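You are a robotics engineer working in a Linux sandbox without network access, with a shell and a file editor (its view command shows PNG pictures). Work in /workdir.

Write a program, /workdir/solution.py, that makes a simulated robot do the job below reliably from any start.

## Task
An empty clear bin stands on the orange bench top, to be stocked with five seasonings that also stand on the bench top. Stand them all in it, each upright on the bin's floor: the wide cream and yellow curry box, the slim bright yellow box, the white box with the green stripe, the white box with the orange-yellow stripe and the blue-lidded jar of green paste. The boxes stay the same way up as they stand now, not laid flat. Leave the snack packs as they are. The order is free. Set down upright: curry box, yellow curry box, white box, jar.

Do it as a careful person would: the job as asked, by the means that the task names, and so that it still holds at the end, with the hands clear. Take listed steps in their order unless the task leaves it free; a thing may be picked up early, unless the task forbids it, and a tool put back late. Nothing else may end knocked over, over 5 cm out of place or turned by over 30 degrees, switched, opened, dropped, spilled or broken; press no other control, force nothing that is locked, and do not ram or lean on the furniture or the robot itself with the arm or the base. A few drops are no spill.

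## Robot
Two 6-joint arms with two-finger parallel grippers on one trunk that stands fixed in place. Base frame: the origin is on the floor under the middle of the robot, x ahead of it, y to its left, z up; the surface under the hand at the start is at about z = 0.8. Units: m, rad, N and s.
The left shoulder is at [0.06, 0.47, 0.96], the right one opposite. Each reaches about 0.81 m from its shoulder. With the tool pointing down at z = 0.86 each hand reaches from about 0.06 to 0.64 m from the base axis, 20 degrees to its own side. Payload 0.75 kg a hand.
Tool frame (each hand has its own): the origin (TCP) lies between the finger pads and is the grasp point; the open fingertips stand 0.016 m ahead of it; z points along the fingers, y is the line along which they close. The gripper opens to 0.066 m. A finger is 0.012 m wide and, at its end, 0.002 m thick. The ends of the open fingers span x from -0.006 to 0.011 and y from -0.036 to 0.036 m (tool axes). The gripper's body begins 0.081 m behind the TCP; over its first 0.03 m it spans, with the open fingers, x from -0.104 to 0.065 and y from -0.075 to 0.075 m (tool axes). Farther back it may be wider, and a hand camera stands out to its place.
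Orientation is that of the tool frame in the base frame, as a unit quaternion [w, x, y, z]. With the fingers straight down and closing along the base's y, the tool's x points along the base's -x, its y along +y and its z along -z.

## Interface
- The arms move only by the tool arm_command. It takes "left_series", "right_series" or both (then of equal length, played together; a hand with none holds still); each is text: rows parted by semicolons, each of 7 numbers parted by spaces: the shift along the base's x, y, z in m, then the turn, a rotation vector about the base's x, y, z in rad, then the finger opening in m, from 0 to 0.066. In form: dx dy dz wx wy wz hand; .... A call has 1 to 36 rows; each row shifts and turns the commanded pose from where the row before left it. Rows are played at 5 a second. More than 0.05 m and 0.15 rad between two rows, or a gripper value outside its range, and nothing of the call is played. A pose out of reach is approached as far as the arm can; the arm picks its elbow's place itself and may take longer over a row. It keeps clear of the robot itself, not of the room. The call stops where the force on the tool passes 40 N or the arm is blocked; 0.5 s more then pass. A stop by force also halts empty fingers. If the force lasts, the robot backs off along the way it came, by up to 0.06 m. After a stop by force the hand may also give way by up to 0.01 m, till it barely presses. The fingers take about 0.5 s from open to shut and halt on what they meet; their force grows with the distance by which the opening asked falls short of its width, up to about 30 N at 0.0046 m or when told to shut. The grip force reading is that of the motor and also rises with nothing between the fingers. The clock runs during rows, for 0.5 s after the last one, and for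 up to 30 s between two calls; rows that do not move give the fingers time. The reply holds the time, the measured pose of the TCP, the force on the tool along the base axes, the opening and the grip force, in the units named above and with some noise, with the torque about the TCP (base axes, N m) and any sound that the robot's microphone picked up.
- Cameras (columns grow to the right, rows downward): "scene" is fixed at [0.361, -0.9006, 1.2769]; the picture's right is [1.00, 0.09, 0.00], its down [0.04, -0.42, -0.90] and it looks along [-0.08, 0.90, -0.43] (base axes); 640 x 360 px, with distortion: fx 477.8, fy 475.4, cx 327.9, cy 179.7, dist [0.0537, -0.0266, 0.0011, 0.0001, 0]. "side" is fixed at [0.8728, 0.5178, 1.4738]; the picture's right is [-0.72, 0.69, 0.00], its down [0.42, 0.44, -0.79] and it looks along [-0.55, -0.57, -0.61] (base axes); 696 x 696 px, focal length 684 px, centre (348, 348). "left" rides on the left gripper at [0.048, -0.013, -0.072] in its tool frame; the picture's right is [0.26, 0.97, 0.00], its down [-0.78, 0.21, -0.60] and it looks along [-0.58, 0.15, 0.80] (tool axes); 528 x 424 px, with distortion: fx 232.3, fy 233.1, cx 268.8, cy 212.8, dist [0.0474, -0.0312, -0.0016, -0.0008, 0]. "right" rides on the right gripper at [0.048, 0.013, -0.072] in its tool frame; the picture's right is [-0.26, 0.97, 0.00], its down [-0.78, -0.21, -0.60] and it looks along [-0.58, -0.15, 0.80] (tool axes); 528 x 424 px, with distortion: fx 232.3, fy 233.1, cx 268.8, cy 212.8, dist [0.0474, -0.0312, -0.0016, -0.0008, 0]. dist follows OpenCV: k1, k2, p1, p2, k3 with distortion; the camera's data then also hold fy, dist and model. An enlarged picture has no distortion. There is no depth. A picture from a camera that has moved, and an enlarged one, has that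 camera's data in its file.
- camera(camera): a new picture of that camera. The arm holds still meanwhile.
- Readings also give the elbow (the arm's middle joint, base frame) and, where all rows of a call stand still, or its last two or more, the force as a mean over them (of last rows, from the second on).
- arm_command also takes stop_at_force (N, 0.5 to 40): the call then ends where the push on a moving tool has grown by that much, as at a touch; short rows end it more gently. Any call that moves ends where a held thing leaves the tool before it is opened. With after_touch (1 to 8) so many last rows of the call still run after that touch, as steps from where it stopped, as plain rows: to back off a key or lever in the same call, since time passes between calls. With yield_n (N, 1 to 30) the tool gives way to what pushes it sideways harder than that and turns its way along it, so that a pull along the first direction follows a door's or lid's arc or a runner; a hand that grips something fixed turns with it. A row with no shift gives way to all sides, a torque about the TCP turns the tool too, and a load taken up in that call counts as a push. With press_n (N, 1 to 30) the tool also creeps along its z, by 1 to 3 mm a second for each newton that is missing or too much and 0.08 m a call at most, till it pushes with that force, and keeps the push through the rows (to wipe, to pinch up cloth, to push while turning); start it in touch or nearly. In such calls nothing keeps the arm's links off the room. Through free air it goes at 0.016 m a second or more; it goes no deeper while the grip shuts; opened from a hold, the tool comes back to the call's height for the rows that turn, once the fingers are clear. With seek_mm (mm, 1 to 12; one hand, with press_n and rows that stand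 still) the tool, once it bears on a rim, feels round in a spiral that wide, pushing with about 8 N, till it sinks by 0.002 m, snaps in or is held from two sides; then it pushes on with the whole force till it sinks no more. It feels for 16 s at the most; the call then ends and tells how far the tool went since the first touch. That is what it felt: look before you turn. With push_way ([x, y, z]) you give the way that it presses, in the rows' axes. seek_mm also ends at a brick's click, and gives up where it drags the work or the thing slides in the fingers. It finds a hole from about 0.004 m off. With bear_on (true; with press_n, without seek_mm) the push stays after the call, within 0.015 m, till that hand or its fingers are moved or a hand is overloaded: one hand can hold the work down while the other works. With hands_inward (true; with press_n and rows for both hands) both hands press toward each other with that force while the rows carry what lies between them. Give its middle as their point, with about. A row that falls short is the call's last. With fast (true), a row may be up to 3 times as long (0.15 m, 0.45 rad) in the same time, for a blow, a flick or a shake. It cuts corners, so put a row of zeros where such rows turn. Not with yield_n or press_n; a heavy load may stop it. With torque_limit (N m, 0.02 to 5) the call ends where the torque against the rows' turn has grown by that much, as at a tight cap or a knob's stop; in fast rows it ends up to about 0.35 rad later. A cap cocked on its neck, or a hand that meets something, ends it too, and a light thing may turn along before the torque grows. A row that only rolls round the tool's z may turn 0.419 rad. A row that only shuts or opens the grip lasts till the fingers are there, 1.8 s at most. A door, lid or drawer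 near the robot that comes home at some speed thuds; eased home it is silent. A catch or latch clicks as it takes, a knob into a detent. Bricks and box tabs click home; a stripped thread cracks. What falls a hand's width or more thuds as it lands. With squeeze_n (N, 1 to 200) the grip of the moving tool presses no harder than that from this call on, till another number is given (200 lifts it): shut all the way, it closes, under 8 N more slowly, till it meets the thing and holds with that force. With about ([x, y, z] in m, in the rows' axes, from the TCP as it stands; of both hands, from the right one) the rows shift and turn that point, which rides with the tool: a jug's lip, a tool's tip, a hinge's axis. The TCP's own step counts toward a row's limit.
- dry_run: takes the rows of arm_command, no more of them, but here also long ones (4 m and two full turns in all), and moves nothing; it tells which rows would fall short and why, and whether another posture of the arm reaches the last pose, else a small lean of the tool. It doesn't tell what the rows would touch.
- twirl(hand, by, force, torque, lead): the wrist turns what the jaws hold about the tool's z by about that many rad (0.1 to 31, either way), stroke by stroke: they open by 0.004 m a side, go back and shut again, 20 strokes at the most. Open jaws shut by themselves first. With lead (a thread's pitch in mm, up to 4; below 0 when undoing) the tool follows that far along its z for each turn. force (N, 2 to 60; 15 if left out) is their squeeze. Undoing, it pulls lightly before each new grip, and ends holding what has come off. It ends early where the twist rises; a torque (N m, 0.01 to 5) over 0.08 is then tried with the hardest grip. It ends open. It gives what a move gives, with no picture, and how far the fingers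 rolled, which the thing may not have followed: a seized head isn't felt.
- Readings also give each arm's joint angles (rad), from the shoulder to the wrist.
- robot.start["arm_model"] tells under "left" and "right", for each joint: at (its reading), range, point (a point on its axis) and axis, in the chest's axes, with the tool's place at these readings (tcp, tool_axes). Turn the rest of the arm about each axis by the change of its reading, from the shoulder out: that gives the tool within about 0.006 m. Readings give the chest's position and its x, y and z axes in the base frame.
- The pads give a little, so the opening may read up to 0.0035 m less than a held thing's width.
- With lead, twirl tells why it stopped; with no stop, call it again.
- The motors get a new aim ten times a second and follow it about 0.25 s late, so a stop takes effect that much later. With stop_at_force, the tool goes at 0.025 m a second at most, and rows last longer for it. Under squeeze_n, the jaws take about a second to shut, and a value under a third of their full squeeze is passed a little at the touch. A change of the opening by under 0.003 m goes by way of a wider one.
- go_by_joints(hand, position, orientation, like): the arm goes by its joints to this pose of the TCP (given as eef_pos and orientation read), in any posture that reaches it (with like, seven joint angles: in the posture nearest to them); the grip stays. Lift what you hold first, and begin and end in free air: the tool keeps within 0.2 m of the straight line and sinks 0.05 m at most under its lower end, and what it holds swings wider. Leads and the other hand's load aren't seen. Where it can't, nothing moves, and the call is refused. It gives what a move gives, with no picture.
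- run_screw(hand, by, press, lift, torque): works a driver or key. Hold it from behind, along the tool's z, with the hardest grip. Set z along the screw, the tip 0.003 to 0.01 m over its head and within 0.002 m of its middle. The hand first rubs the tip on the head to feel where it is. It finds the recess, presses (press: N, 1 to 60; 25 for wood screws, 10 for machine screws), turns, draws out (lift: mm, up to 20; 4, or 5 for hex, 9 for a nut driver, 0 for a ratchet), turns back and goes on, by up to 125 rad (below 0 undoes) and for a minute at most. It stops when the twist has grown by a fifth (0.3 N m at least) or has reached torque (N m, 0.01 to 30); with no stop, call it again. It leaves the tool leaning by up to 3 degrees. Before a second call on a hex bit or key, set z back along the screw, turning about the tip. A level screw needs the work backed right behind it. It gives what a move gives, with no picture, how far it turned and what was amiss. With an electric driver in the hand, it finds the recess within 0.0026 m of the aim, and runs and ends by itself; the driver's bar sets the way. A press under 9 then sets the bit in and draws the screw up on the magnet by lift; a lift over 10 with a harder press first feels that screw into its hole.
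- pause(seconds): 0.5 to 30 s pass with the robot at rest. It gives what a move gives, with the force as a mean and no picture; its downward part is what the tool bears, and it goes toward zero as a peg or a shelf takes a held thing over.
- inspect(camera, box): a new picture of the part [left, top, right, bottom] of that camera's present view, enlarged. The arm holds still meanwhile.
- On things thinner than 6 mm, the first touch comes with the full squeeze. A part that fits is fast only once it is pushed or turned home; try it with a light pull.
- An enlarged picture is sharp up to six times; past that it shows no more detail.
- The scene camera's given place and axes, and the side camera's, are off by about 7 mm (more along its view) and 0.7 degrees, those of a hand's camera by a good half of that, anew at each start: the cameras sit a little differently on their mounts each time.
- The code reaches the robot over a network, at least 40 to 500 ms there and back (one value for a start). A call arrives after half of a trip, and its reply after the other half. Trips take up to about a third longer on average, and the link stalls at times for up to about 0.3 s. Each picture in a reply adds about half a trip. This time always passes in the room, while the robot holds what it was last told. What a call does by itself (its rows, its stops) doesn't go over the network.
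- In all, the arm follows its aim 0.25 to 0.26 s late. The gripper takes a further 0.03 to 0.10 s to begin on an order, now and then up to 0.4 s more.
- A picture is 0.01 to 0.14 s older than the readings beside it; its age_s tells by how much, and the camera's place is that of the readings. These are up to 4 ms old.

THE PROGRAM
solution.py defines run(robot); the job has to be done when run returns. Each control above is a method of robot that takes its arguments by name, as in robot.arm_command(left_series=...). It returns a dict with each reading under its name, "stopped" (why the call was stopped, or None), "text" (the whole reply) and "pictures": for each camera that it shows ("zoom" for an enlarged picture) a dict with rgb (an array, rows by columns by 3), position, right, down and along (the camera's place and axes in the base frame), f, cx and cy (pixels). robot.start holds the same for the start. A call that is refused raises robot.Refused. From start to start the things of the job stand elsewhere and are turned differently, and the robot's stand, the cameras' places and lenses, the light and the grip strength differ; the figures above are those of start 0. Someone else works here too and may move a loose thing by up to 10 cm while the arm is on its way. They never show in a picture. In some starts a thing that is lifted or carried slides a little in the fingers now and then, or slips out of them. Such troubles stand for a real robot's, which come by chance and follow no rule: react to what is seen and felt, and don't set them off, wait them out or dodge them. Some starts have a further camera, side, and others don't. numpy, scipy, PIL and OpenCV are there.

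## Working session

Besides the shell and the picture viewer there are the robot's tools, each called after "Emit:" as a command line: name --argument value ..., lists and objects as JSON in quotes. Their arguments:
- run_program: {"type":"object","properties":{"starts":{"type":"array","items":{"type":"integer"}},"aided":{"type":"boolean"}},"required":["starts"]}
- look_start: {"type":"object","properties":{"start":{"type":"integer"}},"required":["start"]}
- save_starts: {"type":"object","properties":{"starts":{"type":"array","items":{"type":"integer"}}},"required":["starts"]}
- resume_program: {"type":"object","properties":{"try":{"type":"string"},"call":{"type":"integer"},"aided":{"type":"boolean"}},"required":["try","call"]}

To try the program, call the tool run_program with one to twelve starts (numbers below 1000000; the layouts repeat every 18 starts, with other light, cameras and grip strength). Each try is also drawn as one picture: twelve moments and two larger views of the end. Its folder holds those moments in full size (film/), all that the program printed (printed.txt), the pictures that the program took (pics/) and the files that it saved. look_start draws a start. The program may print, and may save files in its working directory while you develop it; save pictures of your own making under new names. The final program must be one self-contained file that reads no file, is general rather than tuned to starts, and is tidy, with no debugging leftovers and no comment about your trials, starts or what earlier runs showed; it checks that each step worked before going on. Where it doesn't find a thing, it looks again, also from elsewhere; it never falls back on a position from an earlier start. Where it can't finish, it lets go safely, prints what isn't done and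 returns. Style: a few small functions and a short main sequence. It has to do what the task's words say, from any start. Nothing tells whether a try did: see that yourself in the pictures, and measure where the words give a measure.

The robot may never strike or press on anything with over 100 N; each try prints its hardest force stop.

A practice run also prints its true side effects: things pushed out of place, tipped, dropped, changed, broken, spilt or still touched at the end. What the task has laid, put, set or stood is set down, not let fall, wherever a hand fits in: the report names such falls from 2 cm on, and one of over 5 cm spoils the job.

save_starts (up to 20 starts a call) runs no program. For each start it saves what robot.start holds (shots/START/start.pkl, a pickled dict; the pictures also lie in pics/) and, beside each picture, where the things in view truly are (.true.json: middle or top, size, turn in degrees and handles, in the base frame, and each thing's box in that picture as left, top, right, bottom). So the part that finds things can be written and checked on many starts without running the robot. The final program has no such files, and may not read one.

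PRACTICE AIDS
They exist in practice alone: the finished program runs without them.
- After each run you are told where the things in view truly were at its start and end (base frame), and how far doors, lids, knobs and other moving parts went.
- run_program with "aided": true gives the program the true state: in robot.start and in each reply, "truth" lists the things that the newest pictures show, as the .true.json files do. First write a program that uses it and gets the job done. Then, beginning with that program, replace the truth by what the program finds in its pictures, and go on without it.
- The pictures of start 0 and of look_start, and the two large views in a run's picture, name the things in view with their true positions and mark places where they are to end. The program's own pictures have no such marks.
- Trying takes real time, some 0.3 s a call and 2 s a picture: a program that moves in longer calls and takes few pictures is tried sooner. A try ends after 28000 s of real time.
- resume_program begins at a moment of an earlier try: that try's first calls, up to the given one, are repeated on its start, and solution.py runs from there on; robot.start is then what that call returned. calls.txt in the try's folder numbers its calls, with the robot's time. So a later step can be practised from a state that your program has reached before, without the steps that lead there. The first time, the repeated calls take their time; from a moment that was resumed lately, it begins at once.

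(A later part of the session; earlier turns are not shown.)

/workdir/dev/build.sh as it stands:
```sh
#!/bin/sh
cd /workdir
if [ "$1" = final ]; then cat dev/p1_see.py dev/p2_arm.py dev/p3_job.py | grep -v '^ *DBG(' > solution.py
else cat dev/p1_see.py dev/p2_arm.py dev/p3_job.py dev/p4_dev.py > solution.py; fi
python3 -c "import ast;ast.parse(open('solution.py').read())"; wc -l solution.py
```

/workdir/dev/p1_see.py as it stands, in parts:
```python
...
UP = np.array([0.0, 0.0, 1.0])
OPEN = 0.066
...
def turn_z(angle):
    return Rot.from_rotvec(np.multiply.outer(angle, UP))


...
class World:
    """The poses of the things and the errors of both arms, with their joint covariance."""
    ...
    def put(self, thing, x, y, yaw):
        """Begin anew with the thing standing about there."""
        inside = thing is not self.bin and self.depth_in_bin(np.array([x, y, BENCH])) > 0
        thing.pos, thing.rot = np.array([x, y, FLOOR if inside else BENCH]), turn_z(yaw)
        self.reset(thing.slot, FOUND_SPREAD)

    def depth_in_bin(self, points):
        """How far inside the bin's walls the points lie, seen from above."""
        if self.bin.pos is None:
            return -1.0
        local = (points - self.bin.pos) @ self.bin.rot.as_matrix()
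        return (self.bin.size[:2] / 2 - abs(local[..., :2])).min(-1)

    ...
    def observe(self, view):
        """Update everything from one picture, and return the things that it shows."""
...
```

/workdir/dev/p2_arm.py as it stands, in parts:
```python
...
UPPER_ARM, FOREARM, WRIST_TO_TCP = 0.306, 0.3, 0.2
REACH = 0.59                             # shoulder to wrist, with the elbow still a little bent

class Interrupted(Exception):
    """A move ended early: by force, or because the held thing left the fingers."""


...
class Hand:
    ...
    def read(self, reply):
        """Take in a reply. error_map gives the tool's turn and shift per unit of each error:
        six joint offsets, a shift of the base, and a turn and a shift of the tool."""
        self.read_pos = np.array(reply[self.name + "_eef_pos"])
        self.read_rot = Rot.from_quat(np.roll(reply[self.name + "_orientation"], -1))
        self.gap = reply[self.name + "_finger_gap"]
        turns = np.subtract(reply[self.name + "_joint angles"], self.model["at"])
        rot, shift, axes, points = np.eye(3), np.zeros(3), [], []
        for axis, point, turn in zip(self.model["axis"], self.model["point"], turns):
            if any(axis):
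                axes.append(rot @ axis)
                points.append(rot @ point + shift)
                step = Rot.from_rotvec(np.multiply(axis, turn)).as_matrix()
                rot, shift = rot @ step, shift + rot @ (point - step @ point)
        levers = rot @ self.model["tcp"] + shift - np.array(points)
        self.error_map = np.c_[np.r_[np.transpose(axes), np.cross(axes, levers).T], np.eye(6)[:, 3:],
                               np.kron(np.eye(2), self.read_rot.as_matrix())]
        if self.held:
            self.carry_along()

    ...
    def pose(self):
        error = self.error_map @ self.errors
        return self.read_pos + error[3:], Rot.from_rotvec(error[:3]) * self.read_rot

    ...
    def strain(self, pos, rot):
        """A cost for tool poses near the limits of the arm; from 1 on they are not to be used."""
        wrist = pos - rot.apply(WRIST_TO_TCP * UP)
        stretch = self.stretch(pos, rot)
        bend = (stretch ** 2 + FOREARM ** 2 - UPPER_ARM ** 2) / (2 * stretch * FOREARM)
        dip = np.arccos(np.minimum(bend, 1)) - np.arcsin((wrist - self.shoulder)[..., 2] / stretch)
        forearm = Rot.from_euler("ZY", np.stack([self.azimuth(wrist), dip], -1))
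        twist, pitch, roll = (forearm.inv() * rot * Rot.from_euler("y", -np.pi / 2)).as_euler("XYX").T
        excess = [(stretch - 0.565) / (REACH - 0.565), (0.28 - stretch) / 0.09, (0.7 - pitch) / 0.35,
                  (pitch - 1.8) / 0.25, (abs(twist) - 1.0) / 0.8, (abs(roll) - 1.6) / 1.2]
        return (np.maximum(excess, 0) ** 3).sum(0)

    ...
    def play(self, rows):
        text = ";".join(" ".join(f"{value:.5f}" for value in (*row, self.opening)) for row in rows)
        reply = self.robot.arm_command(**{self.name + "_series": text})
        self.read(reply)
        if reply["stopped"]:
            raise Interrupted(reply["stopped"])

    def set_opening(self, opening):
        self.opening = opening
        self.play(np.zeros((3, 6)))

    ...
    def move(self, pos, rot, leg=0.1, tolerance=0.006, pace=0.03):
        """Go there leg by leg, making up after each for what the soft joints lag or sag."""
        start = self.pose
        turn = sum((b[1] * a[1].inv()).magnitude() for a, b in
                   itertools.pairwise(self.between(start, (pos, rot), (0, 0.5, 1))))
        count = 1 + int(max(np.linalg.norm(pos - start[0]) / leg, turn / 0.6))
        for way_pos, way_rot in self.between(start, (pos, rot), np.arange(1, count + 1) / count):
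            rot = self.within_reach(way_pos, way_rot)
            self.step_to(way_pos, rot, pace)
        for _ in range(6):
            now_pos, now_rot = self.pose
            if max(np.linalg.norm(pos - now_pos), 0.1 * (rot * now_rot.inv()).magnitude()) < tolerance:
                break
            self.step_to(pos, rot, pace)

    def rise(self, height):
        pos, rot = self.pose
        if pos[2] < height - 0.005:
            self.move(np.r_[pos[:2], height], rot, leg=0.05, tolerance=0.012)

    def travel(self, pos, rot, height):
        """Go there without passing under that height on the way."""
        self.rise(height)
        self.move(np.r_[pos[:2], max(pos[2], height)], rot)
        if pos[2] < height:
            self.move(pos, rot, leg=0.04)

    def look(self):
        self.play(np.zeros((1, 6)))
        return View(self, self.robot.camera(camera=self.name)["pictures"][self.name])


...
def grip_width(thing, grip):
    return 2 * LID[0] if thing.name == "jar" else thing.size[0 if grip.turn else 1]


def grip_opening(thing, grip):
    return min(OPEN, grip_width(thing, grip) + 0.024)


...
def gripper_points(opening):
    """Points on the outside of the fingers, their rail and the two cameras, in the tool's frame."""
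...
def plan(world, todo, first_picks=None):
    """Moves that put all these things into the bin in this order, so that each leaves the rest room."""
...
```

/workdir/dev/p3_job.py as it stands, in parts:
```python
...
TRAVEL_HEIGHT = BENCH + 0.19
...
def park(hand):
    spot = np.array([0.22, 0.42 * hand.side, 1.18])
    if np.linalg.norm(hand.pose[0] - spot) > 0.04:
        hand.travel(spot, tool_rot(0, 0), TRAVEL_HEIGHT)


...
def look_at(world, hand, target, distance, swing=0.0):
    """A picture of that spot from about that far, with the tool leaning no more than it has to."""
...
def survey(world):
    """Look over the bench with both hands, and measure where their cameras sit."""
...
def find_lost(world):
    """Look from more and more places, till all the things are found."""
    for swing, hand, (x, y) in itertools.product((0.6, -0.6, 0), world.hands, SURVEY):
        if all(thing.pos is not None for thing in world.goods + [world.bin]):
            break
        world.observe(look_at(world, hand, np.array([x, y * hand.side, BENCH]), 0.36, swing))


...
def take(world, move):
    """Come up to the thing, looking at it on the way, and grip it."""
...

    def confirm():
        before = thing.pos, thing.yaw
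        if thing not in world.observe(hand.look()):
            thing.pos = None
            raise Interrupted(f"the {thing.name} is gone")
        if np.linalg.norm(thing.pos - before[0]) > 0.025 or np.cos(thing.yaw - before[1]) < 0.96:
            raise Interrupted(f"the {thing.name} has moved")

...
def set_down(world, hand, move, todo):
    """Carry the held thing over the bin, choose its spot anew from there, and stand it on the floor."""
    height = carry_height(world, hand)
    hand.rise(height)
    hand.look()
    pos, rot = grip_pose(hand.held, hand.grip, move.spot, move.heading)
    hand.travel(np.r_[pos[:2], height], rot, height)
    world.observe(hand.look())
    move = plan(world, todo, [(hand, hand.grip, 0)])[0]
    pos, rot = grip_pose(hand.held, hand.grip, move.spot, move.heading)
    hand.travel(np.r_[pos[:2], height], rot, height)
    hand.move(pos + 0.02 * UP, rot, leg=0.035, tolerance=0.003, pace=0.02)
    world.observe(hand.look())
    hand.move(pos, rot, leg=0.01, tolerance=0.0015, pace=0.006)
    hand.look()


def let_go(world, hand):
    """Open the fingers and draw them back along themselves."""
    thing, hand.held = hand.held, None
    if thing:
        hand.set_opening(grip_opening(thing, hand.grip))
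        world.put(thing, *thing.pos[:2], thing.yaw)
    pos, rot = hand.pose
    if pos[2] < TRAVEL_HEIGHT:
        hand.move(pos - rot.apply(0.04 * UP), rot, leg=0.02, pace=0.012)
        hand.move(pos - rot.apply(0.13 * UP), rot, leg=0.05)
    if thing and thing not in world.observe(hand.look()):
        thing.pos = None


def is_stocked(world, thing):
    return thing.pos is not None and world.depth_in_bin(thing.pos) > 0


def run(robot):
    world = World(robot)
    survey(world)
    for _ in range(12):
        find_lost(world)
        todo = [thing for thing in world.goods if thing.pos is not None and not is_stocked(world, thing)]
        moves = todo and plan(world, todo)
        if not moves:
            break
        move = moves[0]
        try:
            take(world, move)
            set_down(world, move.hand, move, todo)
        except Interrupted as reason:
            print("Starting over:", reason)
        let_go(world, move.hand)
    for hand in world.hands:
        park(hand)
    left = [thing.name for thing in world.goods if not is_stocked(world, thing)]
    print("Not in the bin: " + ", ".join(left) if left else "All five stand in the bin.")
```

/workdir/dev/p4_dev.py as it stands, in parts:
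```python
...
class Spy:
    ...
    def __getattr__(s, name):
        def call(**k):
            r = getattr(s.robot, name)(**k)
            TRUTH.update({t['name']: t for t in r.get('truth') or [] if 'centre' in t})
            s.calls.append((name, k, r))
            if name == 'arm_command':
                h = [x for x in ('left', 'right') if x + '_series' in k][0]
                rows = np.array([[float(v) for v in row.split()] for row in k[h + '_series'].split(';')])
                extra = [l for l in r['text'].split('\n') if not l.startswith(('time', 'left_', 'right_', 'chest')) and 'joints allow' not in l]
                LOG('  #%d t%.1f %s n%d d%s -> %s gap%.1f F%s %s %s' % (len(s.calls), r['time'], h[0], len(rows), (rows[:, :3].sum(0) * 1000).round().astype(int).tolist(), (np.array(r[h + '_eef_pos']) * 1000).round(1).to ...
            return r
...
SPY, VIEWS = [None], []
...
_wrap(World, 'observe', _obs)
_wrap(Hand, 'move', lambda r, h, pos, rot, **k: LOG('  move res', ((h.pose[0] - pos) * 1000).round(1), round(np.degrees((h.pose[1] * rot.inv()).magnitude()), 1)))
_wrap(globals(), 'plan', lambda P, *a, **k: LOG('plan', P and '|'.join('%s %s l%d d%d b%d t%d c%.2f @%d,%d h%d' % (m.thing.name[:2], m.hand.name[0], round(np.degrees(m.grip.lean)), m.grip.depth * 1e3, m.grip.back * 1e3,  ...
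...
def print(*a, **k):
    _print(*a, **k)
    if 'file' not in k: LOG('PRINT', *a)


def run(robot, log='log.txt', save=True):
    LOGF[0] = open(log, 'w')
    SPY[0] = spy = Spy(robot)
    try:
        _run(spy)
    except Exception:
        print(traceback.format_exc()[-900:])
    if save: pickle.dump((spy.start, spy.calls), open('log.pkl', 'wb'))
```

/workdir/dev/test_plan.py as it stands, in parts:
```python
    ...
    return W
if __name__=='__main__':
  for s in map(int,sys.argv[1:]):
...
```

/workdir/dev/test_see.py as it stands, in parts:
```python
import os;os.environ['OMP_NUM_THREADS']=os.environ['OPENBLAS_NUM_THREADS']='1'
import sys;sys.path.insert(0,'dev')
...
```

View /workdir/dev/m.png

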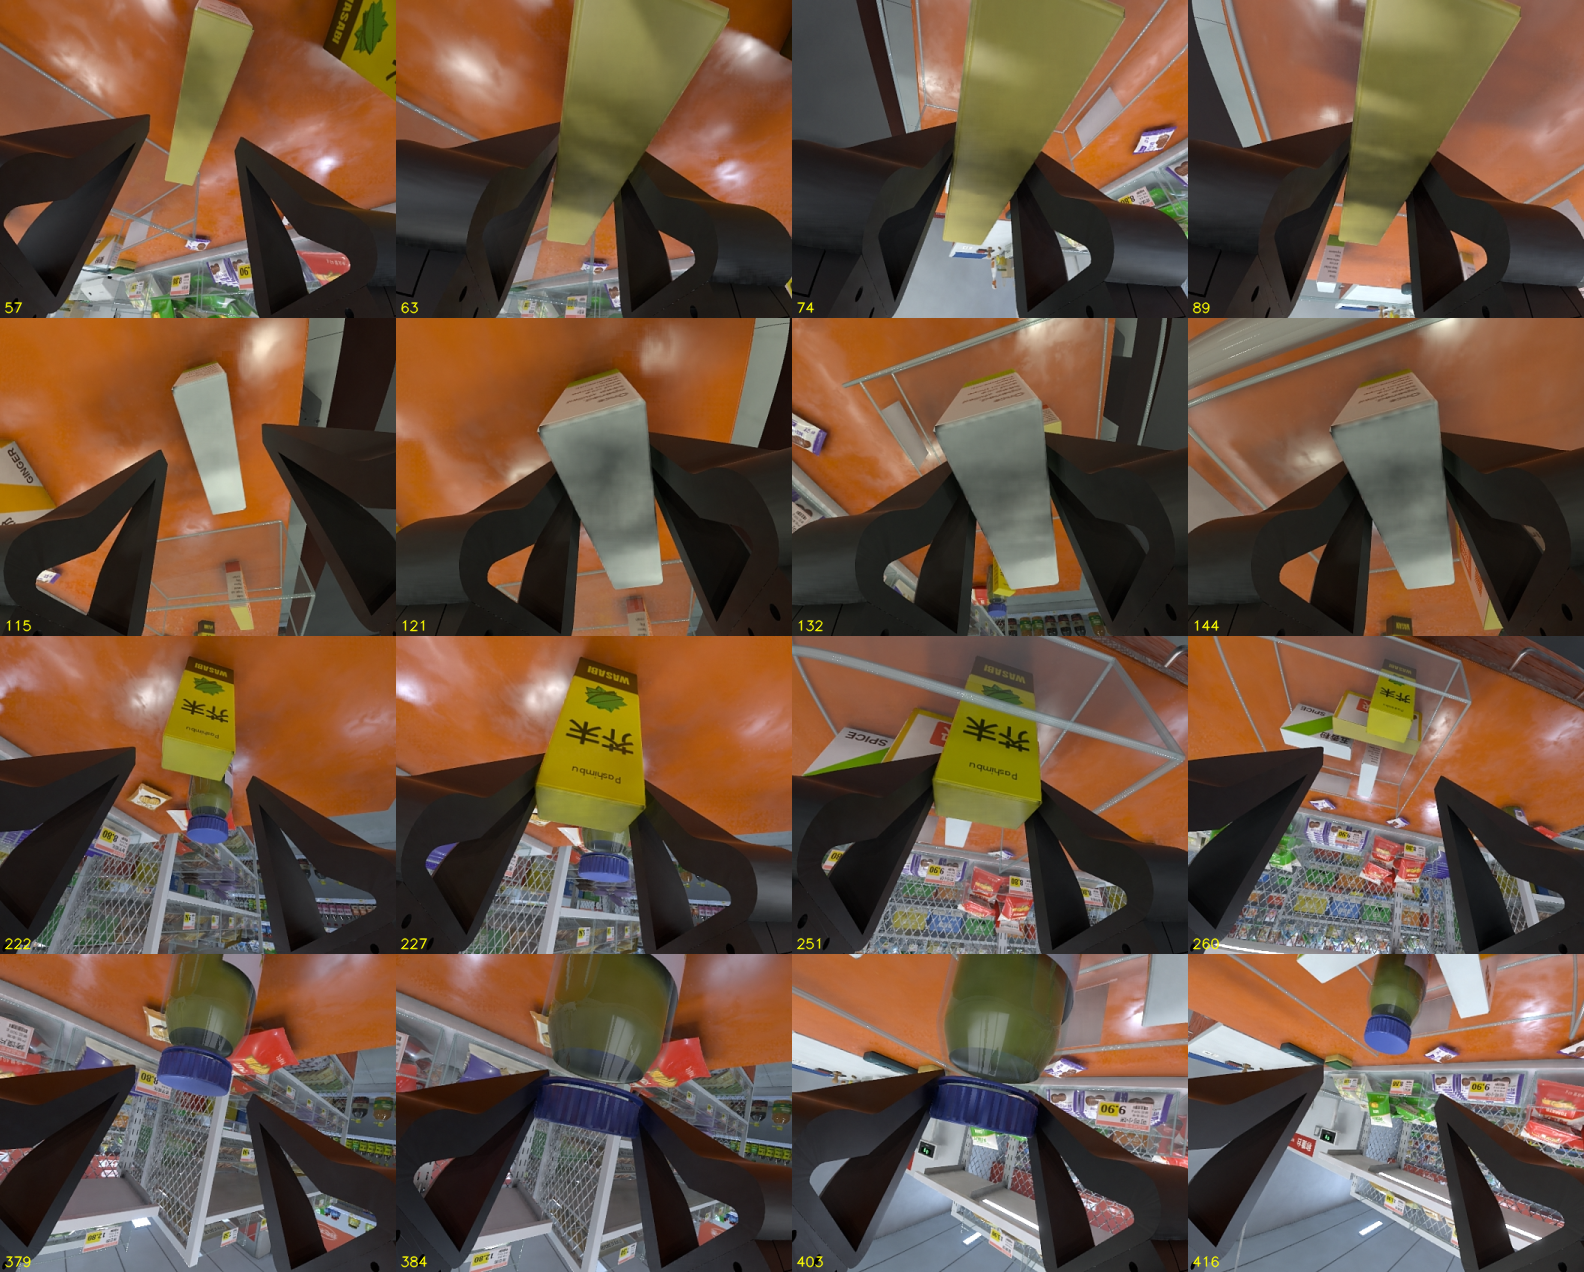

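```bash
cd /workdir; python3 - <<'EOF'
s=open('dev/p2_arm.py').read()
s=s.replace("REACH = 0.59  ","REACH = 0.585 ").replace("(stretch - 0.565) / (REACH - 0.565)","(stretch - 0.56) / (REACH - 0.56)")
s=s.replace('''        if reply["stopped"]:
            raise Interrupted(reply["stopped"])
''','''        if self.held and self.gap < grip_width(self.held, self.grip) - 0.01:
            raise Slipped(f"the {self.held.name} slipped out")
        if reply["stopped"]:
            raise Interrupted(reply["stopped"])
''')
s=s.replace('''    """A move ended early: by force, or because the held thing left the fingers."""
''','''    """A step could not be finished as it was planned."""


class Slipped(Interrupted):
    """The held thing has left the fingers."""
''')
s=s.replace('''        self.move(np.r_[pos[:2], max(pos[2], height)], rot)
''','''        high = not self.held and min(pos[2], self.pose[0][2]) > height + 0.06
        self.move(np.r_[pos[:2], max(pos[2], height)], rot, *((0.4, 0.03) if high else (0.14, 0.008)))
''').replace("turn / 0.6))","turn / (6 * leg + 0.3)))").replace("turn / (6 * leg + 0.3)","turn / 0.8")
s=s.replace('''        self.play(np.zeros((1, 6)))
        return View''','''        return View''')
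open('dev/p2_arm.py','w').write(s)
s=open('dev/p3_job.py').read()
a=s.index('def let_go')
s=s[:a]+'''def let_go(world, hand):
    """Open the fingers and draw them back along themselves."""
    thing, hand.held = hand.held, None
    if hand.opening == 0:
        hand.set_opening(grip_opening(thing, hand.grip) if thing else OPEN)
    if thing:
        world.put(thing, *thing.pos[:2], thing.yaw)
    pos, rot = hand.pose
    if pos[2] < TRAVEL_HEIGHT:
        hand.move(pos - rot.apply(0.045 * UP), rot, leg=0.025, pace=0.015)
        hand.move(pos - rot.apply(0.13 * UP), rot)
    if thing and thing not in world.observe(hand.look()):
        confirm(world, thing)


def confirm(world, thing):
    """Look at the thing from above till a picture shows it standing; else it counts as lost."""
    hand = min(world.hands, key=lambda hand: np.linalg.norm(thing.pos - hand.shoulder))
    for swing in (0, 0.8, -0.8):
        if thing in world.observe(look_at(world, hand, thing.pos, 0.28, swing)):
            return
    thing.pos = None


def is_stocked(world, thing):
    return thing.pos is not None and world.depth_in_bin(thing.pos) > 0


def run(robot):
    world = World(robot)
    survey(world)
    find_lost(world)
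    for _ in range(12):
        todo = [thing for thing in world.goods if thing.pos is not None and not is_stocked(world, thing)]
        moves = todo and plan(world, todo)
        if not moves:
            break
        move = moves[0]
        try:
            take(world, move)
            set_down(world, move.hand, move, todo)
        except Interrupted as reason:
            print("Starting over:", reason)
            move.hand.look()
            if move.hand.held and not isinstance(reason, Slipped):
                set_down(world, move.hand, move, todo)
        let_go(world, move.hand)
    for hand in world.hands:
        park(hand)
    left = [thing.name for thing in world.goods if not is_stocked(world, thing)]
    print("Not in the bin: " + ", ".join(left) if left else "All five stand in the bin.")
'''
s=s.replace('''    def confirm():
''','''    def check():
''').replace("    confirm()\n","    check()\n")
s=s.replace('''            thing.pos = None
            raise Interrupted(f"the {thing.name} is gone")''','''            hand.rise(TRAVEL_HEIGHT)
            confirm(world, thing)
            raise Interrupted(f"the {thing.name} is gone")''')
s=s.replace("hand.move(pos + 0.02 * UP, rot, leg=0.035,","hand.move(pos + 0.02 * UP, rot, leg=0.04,")
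open('dev/p3_job.py','w').write(s)
EOF
dev/build.sh
```

```text
943 solution.py
```

Emit:
run_program --starts '[1,2,3,4,5,6]' --aided true

```text
start 1: the program ran to its end; ended at 4 s after 2 calls; force stops 0; side effects: none; picture: runs/006_start1/film.png
truly, at the start (base frame, m): curry box middle [0.417, 0.144, 0.836], turned -15.0 degrees; empty bin top [0.359, -0.038, 0.804], turned 91.0 degrees; wasabi box middle [0.533, 0.28, 0.857], turned 149.0 degrees; five-spice box middle [0.349, -0.414, 0.835], turned -164.0 degrees; ginger powder box middle [0.379, -0.322, 0.835], turned 138.0 degrees; chive paste jar middle [0.436, 0.293, 0.861], turned -160.0 degrees; empty bin middle [0.359, -0.038, 0.85], turned 91.0 degrees
truly, at the end (base frame, m): curry box middle [0.417, 0.144, 0.836], turned -15.0 degrees; empty bin top [0.359, -0.038, 0.804], turned 91.0 degrees; wasabi box middle [0.533, 0.28, 0.857], turned 149.0 degrees; five-spice box middle [0.349, -0.414, 0.835], turned -164.0 degrees; ginger powder box middle [0.379, -0.322, 0.835], turned 138.0 degrees; chive paste jar middle [0.436, 0.293, 0.861], turned -160.0 degrees; empty bin middle [0.359, -0.038, 0.85], turned 91.0 degrees
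for x, y in SURVEY]
                             ~~~~~~~^^^^^^^^^^^^^^^^^^^^^^^^^^^^^^^^^^^^^^^^^^^^^^^^^^^^^^^
  File "solution.py", line 728, in look_at
    make_way(world, hand)
    ~~~~~~~~^^^^^^^^^^^^^
  File "solution.py", line 719, in make_way
    park(world.hands[hand is world.hands[0]])
    ~~~~^^^^^^^^^^^^^^^^^^^^^^^^^^^^^^^^^^^^^
  File "solution.py", line 715, in park
    hand.travel(spot, tool_rot(0, 0), TRAVEL_HEIGHT)
    ~~~~~~~~~~~^^^^^^^^^^^^^^^^^^^^^^^^^^^^^^^^^^^^^
  File "solution.py", line 533, in travel
    self.move(np.r_[pos[:2], max(pos[2], height)], rot, *((0.4, 0.03) if high else (0.14, 0.008)))
    ~~~~~~~~~^^^^^^^^^^^^^^^^^^^^^^^^^^^^^^^^^^^^^^^^^^^^^^^^^^^^^^^^^^^^^^^^^^^^^^^^^^^^^^^^^^^^^
  File "solution.py", line 909, in new
    if after: after(r, *a, **k)
              ~~~~~^^^^^^^^^^^^
TypeError: <lambda>() takes 4 positional arguments but 6 were given

start 2: the program ran to its end; ended at 5 s after 4 calls; force stops 0; side effects: none; picture: runs/006_start2/film.png
truly, at the start (base frame, m): curry box middle [0.332, 0.323, 0.836], turned -83.0 degrees; empty bin top [0.356, -0.04, 0.804], turned -2.0 degrees; wasabi box middle [0.543, 0.152, 0.857], turned 61.0 degrees; five-spice box middle [0.363, -0.295, 0.835], turned 93.0 degrees; ginger powder box middle [0.492, -0.27, 0.835], turned -26.0 degrees; chive paste jar middle [0.459, 0.325, 0.861], turned -69.0 degrees; empty bin middle [0.356, -0.04, 0.85], turned -2.0 degrees; cocoa biscuit pack middle [0.699, -0.122, 0.81], turned 34.0 degrees; left bench drawer middle [0.42, 0.28, 0.645], slid to 0.0 (shut 0.0, open 0.38); cocoa biscuit pack middle [0.704, 0.14, 0.81], turned -124.0 degrees
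truly, at the end (base frame, m): curry box middle [0.332, 0.323, 0.836], turned -83.0 degrees; empty bin top [0.356, -0.04, 0.804], turned -2.0 degrees; wasabi box middle [0.543, 0.152, 0.857], turned 61.0 degrees; five-spice box middle [0.363, -0.295, 0.835], turned 93.0 degrees; ginger powder box middle [0.492, -0.27, 0.835], turned -26.0 degrees; chive paste jar middle [0.459, 0.325, 0.861], turned -69.0 degrees; empty bin middle [0.356, -0.04, 0.85], turned -2.0 degrees; left bench drawer middle [0.42, 0.28, 0.645], slid to 0.0 (shut 0.0, open 0.38); cocoa biscuit pack middle [0.704, 0.14, 0.81], turned -124.0 degrees
truly, parts that move: left bench drawer slides from 0 (shut) to 380 (open) mm: 0 at the start, 0 to 0 on the way, 0 at the end
for x, y in SURVEY]
                             ~~~~~~~^^^^^^^^^^^^^^^^^^^^^^^^^^^^^^^^^^^^^^^^^^^^^^^^^^^^^^^
  File "solution.py", line 728, in look_at
    make_way(world, hand)
    ~~~~~~~~^^^^^^^^^^^^^
  File "solution.py", line 719, in make_way
    park(world.hands[hand is world.hands[0]])
    ~~~~^^^^^^^^^^^^^^^^^^^^^^^^^^^^^^^^^^^^^
  File "solution.py", line 715, in park
    hand.travel(spot, tool_rot(0, 0), TRAVEL_HEIGHT)
    ~~~~~~~~~~~^^^^^^^^^^^^^^^^^^^^^^^^^^^^^^^^^^^^^
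  File "solution.py", line 533, in travel
    self.move(np.r_[pos[:2], max(pos[2], height)], rot, *((0.4, 0.03) if high else (0.14, 0.008)))
    ~~~~~~~~~^^^^^^^^^^^^^^^^^^^^^^^^^^^^^^^^^^^^^^^^^^^^^^^^^^^^^^^^^^^^^^^^^^^^^^^^^^^^^^^^^^^^^
  File "solution.py", line 909, in new
    if after: after(r, *a, **k)
              ~~~~~^^^^^^^^^^^^
TypeError: <lambda>() takes 4 positional arguments but 6 were given

start 3: the program ran to its end; ended at 4 s after 3 calls; force stops 0; side effects: none; picture: runs/006_start3/film.png
truly, at the start (base frame, m): curry box middle [0.316, 0.071, 0.836], turned -3.0 degrees; empty bin top [0.359, -0.183, 0.804], turned -6.0 degrees; wasabi box middle [0.578, 0.126, 0.857], turned -100.0 degrees; five-spice box middle [0.318, -0.429, 0.835], turned -118.0 degrees; ginger powder box middle [0.553, -0.325, 0.835], turned 66.0 degrees; chive paste jar middle [0.383, 0.218, 0.861], turned -38.0 degrees; empty bin middle [0.359, -0.183, 0.85], turned -6.0 degrees; right bench drawer middle [0.42, -0.45, 0.645], slid to 0.0 (shut 0.0, open 0.38); cocoa biscuit pack middle [0.704, 0.09, 0.81], turned -124.0 degrees; cocoa biscuit pack middle [0.699, -0.172, 0.81], turned 34.0 degrees; left bench drawer middle [0.42, 0.23, 0.645], slid to 0.0 (shut 0.0, open 0.38); onion rusk bag middle [0.819, -0.423, 0.958], turned -90.0 degrees; sponge middle [0.7, -0.57, 0.816]
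truly, at the end (base frame, m): curry box middle [0.316, 0.071, 0.836], turned -3.0 degrees; empty bin top [0.359, -0.183, 0.804], turned -6.0 degrees; wasabi box middle [0.578, 0.126, 0.857], turned -100.0 degrees; five-spice box middle [0.318, -0.429, 0.835], turned -118.0 degrees; ginger powder box middle [0.553, -0.325, 0.835], turned 66.0 degrees; chive paste jar middle [0.383, 0.218, 0.861], turned -38.0 degrees; empty bin middle [0.359, -0.183, 0.85], turned -6.0 degrees; cocoa biscuit pack middle [0.704, 0.09, 0.81], turned -124.0 degrees; left bench drawer middle [0.42, 0.23, 0.645], slid to 0.0 (shut 0.0, open 0.38); cocoa biscuit pack middle [0.699, -0.172, 0.81], turned 34.0 degrees
truly, parts that move: right bench drawer slides from 0 (shut) to 380 (open) mm: 0 at the start, 0 to 0 on the way, 0 at the end; left bench drawer slides from 0 (shut) to 380 (open) mm: 0 at the start, 0 to 0 on the way, 0 at the end
for x, y in SURVEY]
                             ~~~~~~~^^^^^^^^^^^^^^^^^^^^^^^^^^^^^^^^^^^^^^^^^^^^^^^^^^^^^^^
  File "solution.py", line 728, in look_at
    make_way(world, hand)
    ~~~~~~~~^^^^^^^^^^^^^
  File "solution.py", line 719, in make_way
    park(world.hands[hand is world.hands[0]])
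    ~~~~^^^^^^^^^^^^^^^^^^^^^^^^^^^^^^^^^^^^^
  File "solution.py", line 715, in park
    hand.travel(spot, tool_rot(0, 0), TRAVEL_HEIGHT)
    ~~~~~~~~~~~^^^^^^^^^^^^^^^^^^^^^^^^^^^^^^^^^^^^^
  File "solution.py", line 533, in travel
    self.move(np.r_[pos[:2], max(pos[2], height)], rot, *((0.4, 0.03) if high else (0.14, 0.008)))
    ~~~~~~~~~^^^^^^^^^^^^^^^^^^^^^^^^^^^^^^^^^^^^^^^^^^^^^^^^^^^^^^^^^^^^^^^^^^^^^^^^^^^^^^^^^^^^^
  File "solution.py", line 909, in new
    if after: after(r, *a, **k)
              ~~~~~^^^^^^^^^^^^
TypeError: <lambda>() takes 4 positional arguments but 6 were given

start 4: the program ran to its end; ended at 3 s after 2 calls; force stops 0; side effects: none; picture: runs/006_start4/film.png
truly, at the start (base frame, m): curry box middle [0.336, 0.168, 0.836], turned 137.0 degrees; empty bin top [0.394, -0.043, 0.804], turned 83.0 degrees; wasabi box middle [0.49, 0.172, 0.857], turned -30.0 degrees; five-spice box middle [0.253, -0.367, 0.835], turned 91.0 degrees; ginger powder box middle [0.419, -0.401, 0.835], turned 120.0 degrees; chive paste jar middle [0.374, 0.417, 0.861], turned -109.0 degrees; empty bin middle [0.394, -0.043, 0.85], turned 83.0 degrees; cocoa biscuit pack middle [0.704, 0.14, 0.81], turned -124.0 degrees
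truly, at the end (base frame, m): curry box middle [0.336, 0.168, 0.836], turned 137.0 degrees; empty bin top [0.394, -0.043, 0.804], turned 83.0 degrees; wasabi box middle [0.49, 0.172, 0.857], turned -30.0 degrees; five-spice box middle [0.253, -0.367, 0.835], turned 91.0 degrees; ginger powder box middle [0.419, -0.401, 0.835], turned 120.0 degrees; chive paste jar middle [0.374, 0.417, 0.861], turned -109.0 degrees; empty bin middle [0.394, -0.043, 0.85], turned 83.0 degrees; cocoa biscuit pack middle [0.704, 0.14, 0.81], turned -124.0 degrees
for x, y in SURVEY]
                             ~~~~~~~^^^^^^^^^^^^^^^^^^^^^^^^^^^^^^^^^^^^^^^^^^^^^^^^^^^^^^^
  File "solution.py", line 728, in look_at
    make_way(world, hand)
    ~~~~~~~~^^^^^^^^^^^^^
  File "solution.py", line 719, in make_way
    park(world.hands[hand is world.hands[0]])
    ~~~~^^^^^^^^^^^^^^^^^^^^^^^^^^^^^^^^^^^^^
  File "solution.py", line 715, in park
    hand.travel(spot, tool_rot(0, 0), TRAVEL_HEIGHT)
    ~~~~~~~~~~~^^^^^^^^^^^^^^^^^^^^^^^^^^^^^^^^^^^^^
  File "solution.py", line 533, in travel
    self.move(np.r_[pos[:2], max(pos[2], height)], rot, *((0.4, 0.03) if high else (0.14, 0.008)))
    ~~~~~~~~~^^^^^^^^^^^^^^^^^^^^^^^^^^^^^^^^^^^^^^^^^^^^^^^^^^^^^^^^^^^^^^^^^^^^^^^^^^^^^^^^^^^^^
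  File "solution.py", line 909, in new
    if after: after(r, *a, **k)
              ~~~~~^^^^^^^^^^^^
TypeError: <lambda>() takes 4 positional arguments but 6 were given

start 5: the program ran to its end; ended at 3 s after 2 calls; force stops 0; side effects: none; picture: runs/006_start5/film.png
truly, at the start (base frame, m): curry box middle [0.262, 0.154, 0.836], turned 134.0 degrees; empty bin top [0.423, -0.072, 0.804], turned 87.0 degrees; wasabi box middle [0.523, 0.126, 0.857], turned -51.0 degrees; five-spice box middle [0.34, -0.419, 0.835], turned -140.0 degrees; ginger powder box middle [0.569, -0.36, 0.835], turned -104.0 degrees; chive paste jar middle [0.534, 0.317, 0.861], turned -131.0 degrees; empty bin middle [0.423, -0.072, 0.85], turned 87.0 degrees; cocoa biscuit pack middle [0.704, 0.09, 0.81], turned -124.0 degrees
truly, at the end (base frame, m): curry box middle [0.262, 0.154, 0.836], turned 134.0 degrees; empty bin top [0.423, -0.072, 0.804], turned 87.0 degrees; wasabi box middle [0.523, 0.126, 0.857], turned -51.0 degrees; five-spice box middle [0.34, -0.419, 0.835], turned -140.0 degrees; ginger powder box middle [0.569, -0.36, 0.835], turned -104.0 degrees; chive paste jar middle [0.534, 0.317, 0.861], turned -131.0 degrees; empty bin middle [0.423, -0.072, 0.85], turned 87.0 degrees; left bench drawer middle [0.42, 0.23, 0.645], slid to 0.0 (shut 0.0, open 0.38); cocoa biscuit pack middle [0.704, 0.09, 0.81], turned -124.0 degrees
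truly, parts that move: left bench drawer slides from 0 (shut) to 380 (open) mm: 0 at the start, 0 to 0 on the way, 0 at the end
for x, y in SURVEY]
                             ~~~~~~~^^^^^^^^^^^^^^^^^^^^^^^^^^^^^^^^^^^^^^^^^^^^^^^^^^^^^^^
  File "solution.py", line 728, in look_at
    make_way(world, hand)
    ~~~~~~~~^^^^^^^^^^^^^
  File "solution.py", line 719, in make_way
    park(world.hands[hand is world.hands[0]])
    ~~~~^^^^^^^^^^^^^^^^^^^^^^^^^^^^^^^^^^^^^
  File "solution.py", line 715, in park
    hand.travel(spot, tool_rot(0, 0), TRAVEL_HEIGHT)
    ~~~~~~~~~~~^^^^^^^^^^^^^^^^^^^^^^^^^^^^^^^^^^^^^
  File "solution.py", line 533, in travel
    self.move(np.r_[pos[:2], max(pos[2], height)], rot, *((0.4, 0.03) if high else (0.14, 0.008)))
    ~~~~~~~~~^^^^^^^^^^^^^^^^^^^^^^^^^^^^^^^^^^^^^^^^^^^^^^^^^^^^^^^^^^^^^^^^^^^^^^^^^^^^^^^^^^^^^
  File "solution.py", line 909, in new
    if after: after(r, *a, **k)
              ~~~~~^^^^^^^^^^^^
TypeError: <lambda>() takes 4 positional arguments but 6 were given

start 6: the program ran to its end; ended at 5 s after 4 calls; force stops 0; side effects: none; picture: runs/006_start6/film.png
truly, at the start (base frame, m): curry box middle [0.379, 0.174, 0.836], turned -62.0 degrees; empty bin top [0.439, -0.108, 0.804], turned -1.0 degrees; wasabi box middle [0.48, 0.2, 0.857], turned -104.0 degrees; five-spice box middle [0.284, -0.391, 0.835], turned 14.0 degrees; ginger powder box middle [0.414, -0.346, 0.835], turned -58.0 degrees; chive paste jar middle [0.389, 0.38, 0.861], turned 105.0 degrees; empty bin middle [0.439, -0.108, 0.85], turned -1.0 degrees; left bench drawer middle [0.42, 0.28, 0.645], slid to 0.0 (shut 0.0, open 0.38); cocoa biscuit pack middle [0.704, 0.14, 0.81], turned -124.0 degrees; cocoa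 biscuit pack middle [0.699, -0.122, 0.81], turned 34.0 degrees; right bench drawer middle [0.419, -0.4, 0.645], slid to 0.0 (shut 0.0, open 0.38)
truly, at the end (base frame, m): curry box middle [0.379, 0.174, 0.836], turned -62.0 degrees; empty bin top [0.439, -0.108, 0.804], turned -1.0 degrees; wasabi box middle [0.48, 0.2, 0.857], turned -104.0 degrees; five-spice box middle [0.284, -0.391, 0.835], turned 14.0 degrees; ginger powder box middle [0.414, -0.346, 0.835], turned -58.0 degrees; chive paste jar middle [0.389, 0.38, 0.861], turned 105.0 degrees; empty bin middle [0.439, -0.108, 0.85], turned -1.0 degrees; left bench drawer middle [0.42, 0.28, 0.645], slid to 0.0 (shut 0.0, open 0.38); cocoa biscuit pack middle [0.704, 0.14, 0.81], turned -124.0 degrees
truly, parts that move: left bench drawer slides from 0 (shut) to 380 (open) mm: 0 at the start, 0 to 0 on the way, 0 at the end; right bench drawer slides from 0 (shut) to 380 (open) mm: 0 at the start, 0 to 0 on the way, 0 at the end
for x, y in SURVEY]
                             ~~~~~~~^^^^^^^^^^^^^^^^^^^^^^^^^^^^^^^^^^^^^^^^^^^^^^^^^^^^^^^
  File "solution.py", line 728, in look_at
    make_way(world, hand)
    ~~~~~~~~^^^^^^^^^^^^^
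  File "solution.py", line 719, in make_way
    park(world.hands[hand is world.hands[0]])
    ~~~~^^^^^^^^^^^^^^^^^^^^^^^^^^^^^^^^^^^^^
  File "solution.py", line 715, in park
    hand.travel(spot, tool_rot(0, 0), TRAVEL_HEIGHT)
    ~~~~~~~~~~~^^^^^^^^^^^^^^^^^^^^^^^^^^^^^^^^^^^^^
  File "solution.py", line 533, in travel
    self.move(np.r_[pos[:2], max(pos[2], height)], rot, *((0.4, 0.03) if high else (0.14, 0.008)))
    ~~~~~~~~~^^^^^^^^^^^^^^^^^^^^^^^^^^^^^^^^^^^^^^^^^^^^^^^^^^^^^^^^^^^^^^^^^^^^^^^^^^^^^^^^^^^^^
  File "solution.py", line 909, in new
    if after: after(r, *a, **k)
              ~~~~~^^^^^^^^^^^^
TypeError: <lambda>() takes 4 positional arguments but 6 were given
```

```bash
cd /workdir; sed -i "s/lambda r, h, pos, rot, \*\*k: LOG/lambda r, h, pos, rot, *a, **k: LOG/" dev/p4_dev.py; sed -i "s/print(traceback.format_exc()\[-900:\])/LOG(traceback.format_exc()); print('CRASH', traceback.format_exc()[-200:])/" dev/p4_dev.py
cat > dev/mock.py <<'EOF'
"""Ideal arms and a flat-colour renderer, to run the program's logic offline. usage: mock.py START [trouble ...]"""
import os;os.environ['OMP_NUM_THREADS']=os.environ['OPENBLAS_NUM_THREADS']='1'
import sys,pickle,json,glob,itertools,time,numpy as np,cv2
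from scipy.spatial.transform import Rotation as Rot
sys.path.insert(0,'/workdir');import solution as S
cv2.setNumThreads(1)
SZ={'curry box':(.125,.027,.072),'wasabi box':(.045,.03,.115),'five-spice box':(.105,.03,.07),'ginger powder box':(.105,.03,.07),'chive paste jar':(.062,.062,.122),'empty bin':(.238,.275,.1)}
COL={'curry box':((180,170,100),(170,130,100)),'wasabi box':((170,165,55),(150,140,15)),'five-spice box':((185,190,178),(150,125,115)),'ginger powder box':((185,190,178),(150,125,115))}
CUBE=np.array(list(itertools.product((-.5,.5),(-.5,.5),(0,1))))
FACES=[[1,3,7,5],[0,2,6,4],[0,1,3,2],[4,5,7,6],[0,1,5,4],[2,3,7,6]]
RING=np.c_[np.cos(np.arange(24)*np.pi/12),np.sin(np.arange(24)*np.pi/12),np.zeros(24)]
class Refused(Exception): pass
class Mock:
    Refused=Refused
    def __init__(s,n,troubles=()):
        st=pickle.load(open(f'/workdir/shots/{n}/start.pkl','rb'));T={}
        for f in glob.glob(f'/workdir/shots/{n}/pics/*.true.json'): T.update({t['name']:t for t in json.load(open(f))['things'] if 'centre' in t})
        s.T={k:[np.r_[T[k]['centre'][:2],.8],S.turn_z(np.radians(T[k]['yaw']))] for k in SZ}
        s.st,s.t,s.H,s.notes,s.room,s.troubles,s.rng=st,0,{},[],{},list(troubles),np.random.default_rng(n)
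        for h in('left','right'):
            p,R=np.array(st[h+'_eef_pos']),Rot.from_quat(np.roll(st[h+'_orientation'],-1));pic=st['pictures'][h]
            s.H[h]=dict(p=p,R=R,gap=.066,held=None,mp=R.inv().apply(pic['position']-p),mR=R.inv()*Rot.from_matrix(np.array([pic[k] for k in('right','down','along')]).T),pic=pic,carried=0)
        s.start=dict(st,pictures={h:s.draw(h) for h in s.H},truth=s.truth())
    def truth(s): return [dict(name=k,centre=p+R.apply([0,0,SZ[k][2]/2]),yaw=np.degrees(R.as_euler('ZYX')[0]),tilt=np.degrees(np.arccos(np.clip(R.as_matrix()[2,2],-1,1)))) for k,(p,R) in s.T.items()]
    def reply(s,stopped=None):
        r=dict(time=s.t,stopped=stopped,text='',pictures={})
        for h,a in s.H.items(): r.update({h+'_eef_pos':a['p'].tolist(),h+'_orientation':np.roll(a['R'].as_quat(),1).tolist(),h+'_finger_gap':a['gap'],h+'_joint angles':s.st[h+'_joint angles'],h+'_wrist_force':[0,0,0],h+'_grasp_force':0})
        return r
    def draw(s,h):
        a=s.H[h];pic=dict(a['pic']);eye=a['p']+a['R'].apply(a['mp']);A=(a['R']*a['mR']).as_matrix();f=np.array([pic['f'],pic['fy']]);c=np.array([pic['cx'],pic['cy']])
        u=np.stack(np.meshgrid(np.arange(528),np.arange(424)),-1);d=np.concatenate([(u-c)/f,np.ones((424,528,1))],-1)@A.T
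        g=eye+d*((.8-eye[2])/np.minimum(d[...,2:],-1e-6));im=np.where(((g[...,0]>.2)&(g[...,0]<.77)&(abs(g[...,1])<.64))[...,None],(175,80,25),(95,98,95)).astype(np.uint8)
        def px(P): L=(P-eye)@A;return np.clip((L[:,:2]/np.maximum(L[:,2:],.004)*f+c)*16,-2e5,2e5).astype(np.int32)
        def poly(P,col):
            if ((P-eye)@A)[:,2].max()>.01: cv2.fillConvexPoly(im,cv2.convexHull(px(P)),col,cv2.LINE_AA,4)
        p,R=s.T['empty bin'];C=p+R.apply(np.maximum(CUBE*SZ['empty bin'],[-9,-9,.004]))
        for i,j in itertools.combinations(range(8),2):
            if bin(i^j).count('1')==1:
                P=np.linspace(C[i],C[j],40);P=P[((P-eye)@A)[:,2]>.02]
                if len(P)>1: cv2.line(im,*map(tuple,px(P[[0,-1]]).tolist()),(160,140,120),2,cv2.LINE_AA,4)
        def fingers():
            for sd in(-1,1):
                P=[[x,sd*(a['gap']/2+y),z] for z,xs,ys in((.014,(-.006,.007),(.0005,.002)),(-.055,(-.026,.03),(.0005,.034))) for x in xs for y in ys]
                poly(a['p']+a['R'].apply(P),(18,18,18))
        for k in sorted(list(SZ)[:5],key=lambda k:(k==a['held'],-np.linalg.norm(s.T[k][0]+s.T[k][1].apply([0,0,SZ[k][2]/2])-eye))):
            p,R=s.T[k]
            if k==a['held']: fingers()
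            if 'jar' in k:
                poly(p+R.apply(np.r_[RING*.031,RING*.031+[0,0,.095],RING*.024+[0,0,.107]]),(75,80,30));poly(p+R.apply(np.r_[RING*.0255+[0,0,.107],RING*.0255+[0,0,.122]]),(65,70,140))
            else:
                C=p+R.apply(CUBE*SZ[k])
                for i,F in enumerate(FACES):
                    if (C[F].mean(0)-C.mean(0))@(eye-C[F[0]])>0: poly(C[F],COL[k][i>0 and abs(R.inv().apply([0,0,1])@((CUBE[F].mean(0)-[0,0,.5])))<.4])
        if not a['held']: fingers()
        im=np.clip(im+s.rng.normal(0,2,im.shape),0,255).astype(np.uint8)
        pic.update(rgb=im,position=eye,right=A[:,0],down=A[:,1],along=A[:,2],dist=[0]*5);return pic
    def camera(s,camera): s.t+=.3;return dict(time=s.t,pictures={camera:s.draw(camera)},truth=s.truth())
    def base(s,p): b,R=s.T['empty bin'];return .804 if (abs(R.inv().apply(p-b))[:2]<np.array(SZ['empty bin'][:2])/2).all() else .8
    def drop(s,a,lie=None):
        k,a['held']=a['held'],None;p,R=s.T[k];z=s.base(p);tilt=np.degrees(np.arccos(np.clip(R.as_matrix()[2,2],-1,1)))
        if p[2]-z>.003 or p[2]-z<-.004 or tilt>3: s.notes.append('%s fell %d mm tilt %d'%(k,(p[2]-z)*1e3,tilt))
        Y=S.turn_z(R.as_euler('ZYX')[0]);s.T[k]=[np.r_[p[:2],z],Y]
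        if lie: s.T[k]=[np.r_[p[:2],z+SZ[k][1]/2],Y*Rot.from_euler('x',np.pi/2)]
    def trouble(s,kind,k):
        for t in s.troubles:
            if t.split(':')[0]==kind and t.split(':')[1] in k: s.troubles.remove(t);s.notes.append('trouble '+t);return t.split(':')[2:]+['']
    def check(s,a):
        P=a['p']+a['R'].apply(S.gripper_points(a['gap']))
        if a['held']: k=a['held'];P=np.r_[P,s.T[k][0]+s.T[k][1].apply(np.r_[RING*.031] if 'jar' in k else CUBE*SZ[k])]
        for k,(p,R) in s.T.items():
            if k==a['held']: continue
            L=R.inv().apply(P-p)-[0,0,SZ[k][2]/2];q=abs(L)-np.array(SZ[k])/2
            if 'jar' in k: q=np.c_[np.hypot(L[:,0],L[:,1])-np.where(L[:,2]>.035,.0255,.031),q[:,2]]
            if 'bin' in k: q=np.c_[abs(q[:,:2].max(1))-.0025,q[:,2]]
            d=(np.linalg.norm(np.maximum(q,0),axis=1)+np.minimum(q.max(1),0)).min()
            if a['gap']>.02 and d<s.room.get(k,(9,))[0]: s.room[k]=(d,round(s.t))
    def arm_command(s,**kw):
        h=[x for x in s.H if x+'_series' in kw][0];a=s.H[h];rows=np.array([[float(v) for v in r.split()] for r in kw[h+'_series'].split(';')]);s.t+=.7
        if len(rows)>36 or np.linalg.norm(rows[:,:3],axis=1).max()>.05 or np.linalg.norm(rows[:,3:6],axis=1).max()>.15 or not(0<=rows[0,6]<=.066): raise Refused(str(rows.shape))
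        for row in rows:
            s.t+=.2;p,R=a['p']+row[:3],Rot.from_rotvec(row[3:6])*a['R']
            if np.linalg.norm(p-R.apply([0,0,.2])-[.06,.47 if h=='left' else -.47,.96])>.604: s.notes.append('short at %d'%s.t);break
            a['p'],a['R']=p,R
            if a['held'] and row[6]>a['gap']: s.drop(a)
            if not a['held']:
                a['gap']=row[6]
                for k in list(SZ)[:5]:
                    q,Q=s.T[k];L=Q.inv().apply(p-q);top=q+Q.apply([0,0,SZ[k][2]])
                    if np.linalg.norm(p-top)<.09 and (t:=s.trouble('move',k)): s.T[k][0]=q+[float(t[0]),float(t[1]),0]
                    if row[6]==0 and (abs(L[:2])<np.array(SZ[k][:2])/2).all() and 0<L[2]<SZ[k][2]+.004:
                        y=abs(Q.inv().apply(R.apply([0,1,0])));a['gap']=(.051 if L[2]>.1 else .062)-.001 if 'jar' in k else SZ[k][y.argmax()]-.001
                        a['held'],a['rel'],a['carried']=k,(R.inv().apply(q-p),R.inv()*Q),0
            if k:=a['held']:
                a['carried']+=np.linalg.norm(row[:3])
                if a['carried']>.2 and (t:=s.trouble('slide',k)):
                    G=Rot.from_euler('y',float(t[1]),degrees=True);a['rel']=(G.apply(a['rel'][0]+R.inv().apply([0,0,-float(t[0])])),G*a['rel'][1])
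                if a['carried']>.25 and (t:=s.trouble('bin',k)): s.T['empty bin'][0]=s.T['empty bin'][0]+[float(t[0]),float(t[1]),0]
                s.T[k]=[p+R.apply(a['rel'][0]),R*a['rel'][1]]
                for t in s.troubles:
                    if t.startswith('drop') and t.split(':')[1] in k and a['carried']>float(t.split(':')[2]):
                        s.drop(a,s.trouble('drop',k)[1]);a['gap']=0;return s.reply('the held thing left the tool')
            if row[6]>0 or a['held']: s.check(a)
        return s.reply()
if __name__=='__main__':
    n=int(sys.argv[1]);m=Mock(n,sys.argv[2:]);t0=time.time();S.run(m,f'/tmp/mock{n}.txt',False)
    pickle.dump((m.start,S.SPY[0].calls),open(f'/tmp/mock{n}.pkl','wb'))
    print(n,'cpu %d robot %d calls %d pics %d'%(time.time()-t0,m.t,len(S.SPY[0].calls),sum(c[0]=='camera' for c in S.SPY[0].calls)),'in bin',sum(m.base(p)>.801 and R.as_matrix()[2,2]>.99 for k,(p,R) in m.T.items() if 'bin' not in k),m.notes,{k[:2]:(round(d*1e3),t) for k,(d,t) in m.room.items()})
EOF
dev/build.sh; python3 dev/mock.py 1 & python3 dev/mock.py 3; wait; grep -v '^  ' /tmp/mock1.txt | cut -c1-150 | head -30
```

```text
943 solution.pyTraceback (most recent call last):
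  File "/workdir/dev/mock.py", line 105, in <module>
    n=int(sys.argv[1]);m=Mock(n,sys.argv[2:]);t0=time.time();S.run(m,f'/tmp/mock{n}.txt',False)
                         ~~~~^^^^^^^^^^^^^^^^
  File "/workdir/dev/mock.py", line 23, in __init__
    s.start=dict(st,pictures={h:s.draw(h) for h in s.H},truth=s.truth())
                                ~~~~~~^^^
  File "/workdir/dev/mock.py", line 53, in draw
    if (C[F].mean(0)-C.mean(0))@(eye-C[F[0]])>0: poly(C[F],COL[k][i>0 and abs(R.inv().apply([0,0,1])@((CUBE[F].mean(0)-[0,0,.5])))<.4])
                                                           ~~~~~~^^^^^^^^^^^^^^^^^^^^^^^^^^^^^^^^^^^^^^^^^^^^^^^^^^^^^^^^^^^^^^^^^^^^^
TypeError: tuple indices must be integers or slices, not numpy.bool
Traceback (most recent call last):
  File "/workdir/dev/mock.py", line 105, in <module>
    n=int(sys.argv[1]);m=Mock(n,sys.argv[2:]);t0=time.time();S.run(m,f'/tmp/mock{n}.txt',False)
                         ~~~~^^^^^^^^^^^^^^^^
  File "/workdir/dev/mock.py", line 23, in __init__
    s.start=dict(st,pictures={h:s.draw(h) for h in s.H},truth=s.truth())
                                ~~~~~~^^^
  File "/workdir/dev/mock.py", line 53, in draw
    if (C[F].mean(0)-C.mean(0))@(eye-C[F[0]])>0: poly(C[F],COL[k][i>0 and abs(R.inv().apply([0,0,1])@((CUBE[F].mean(0)-[0,0,.5])))<.4])
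                                                           ~~~~~~^^^^^^^^^^^^^^^^^^^^^^^^^^^^^^^^^^^^^^^^^^^^^^^^^^^^^^^^^^^^^^^^^^^^^
TypeError: tuple indices must be integers or slices, not numpy.bool
grep: /tmp/mock1.txt: No such file or directory
```

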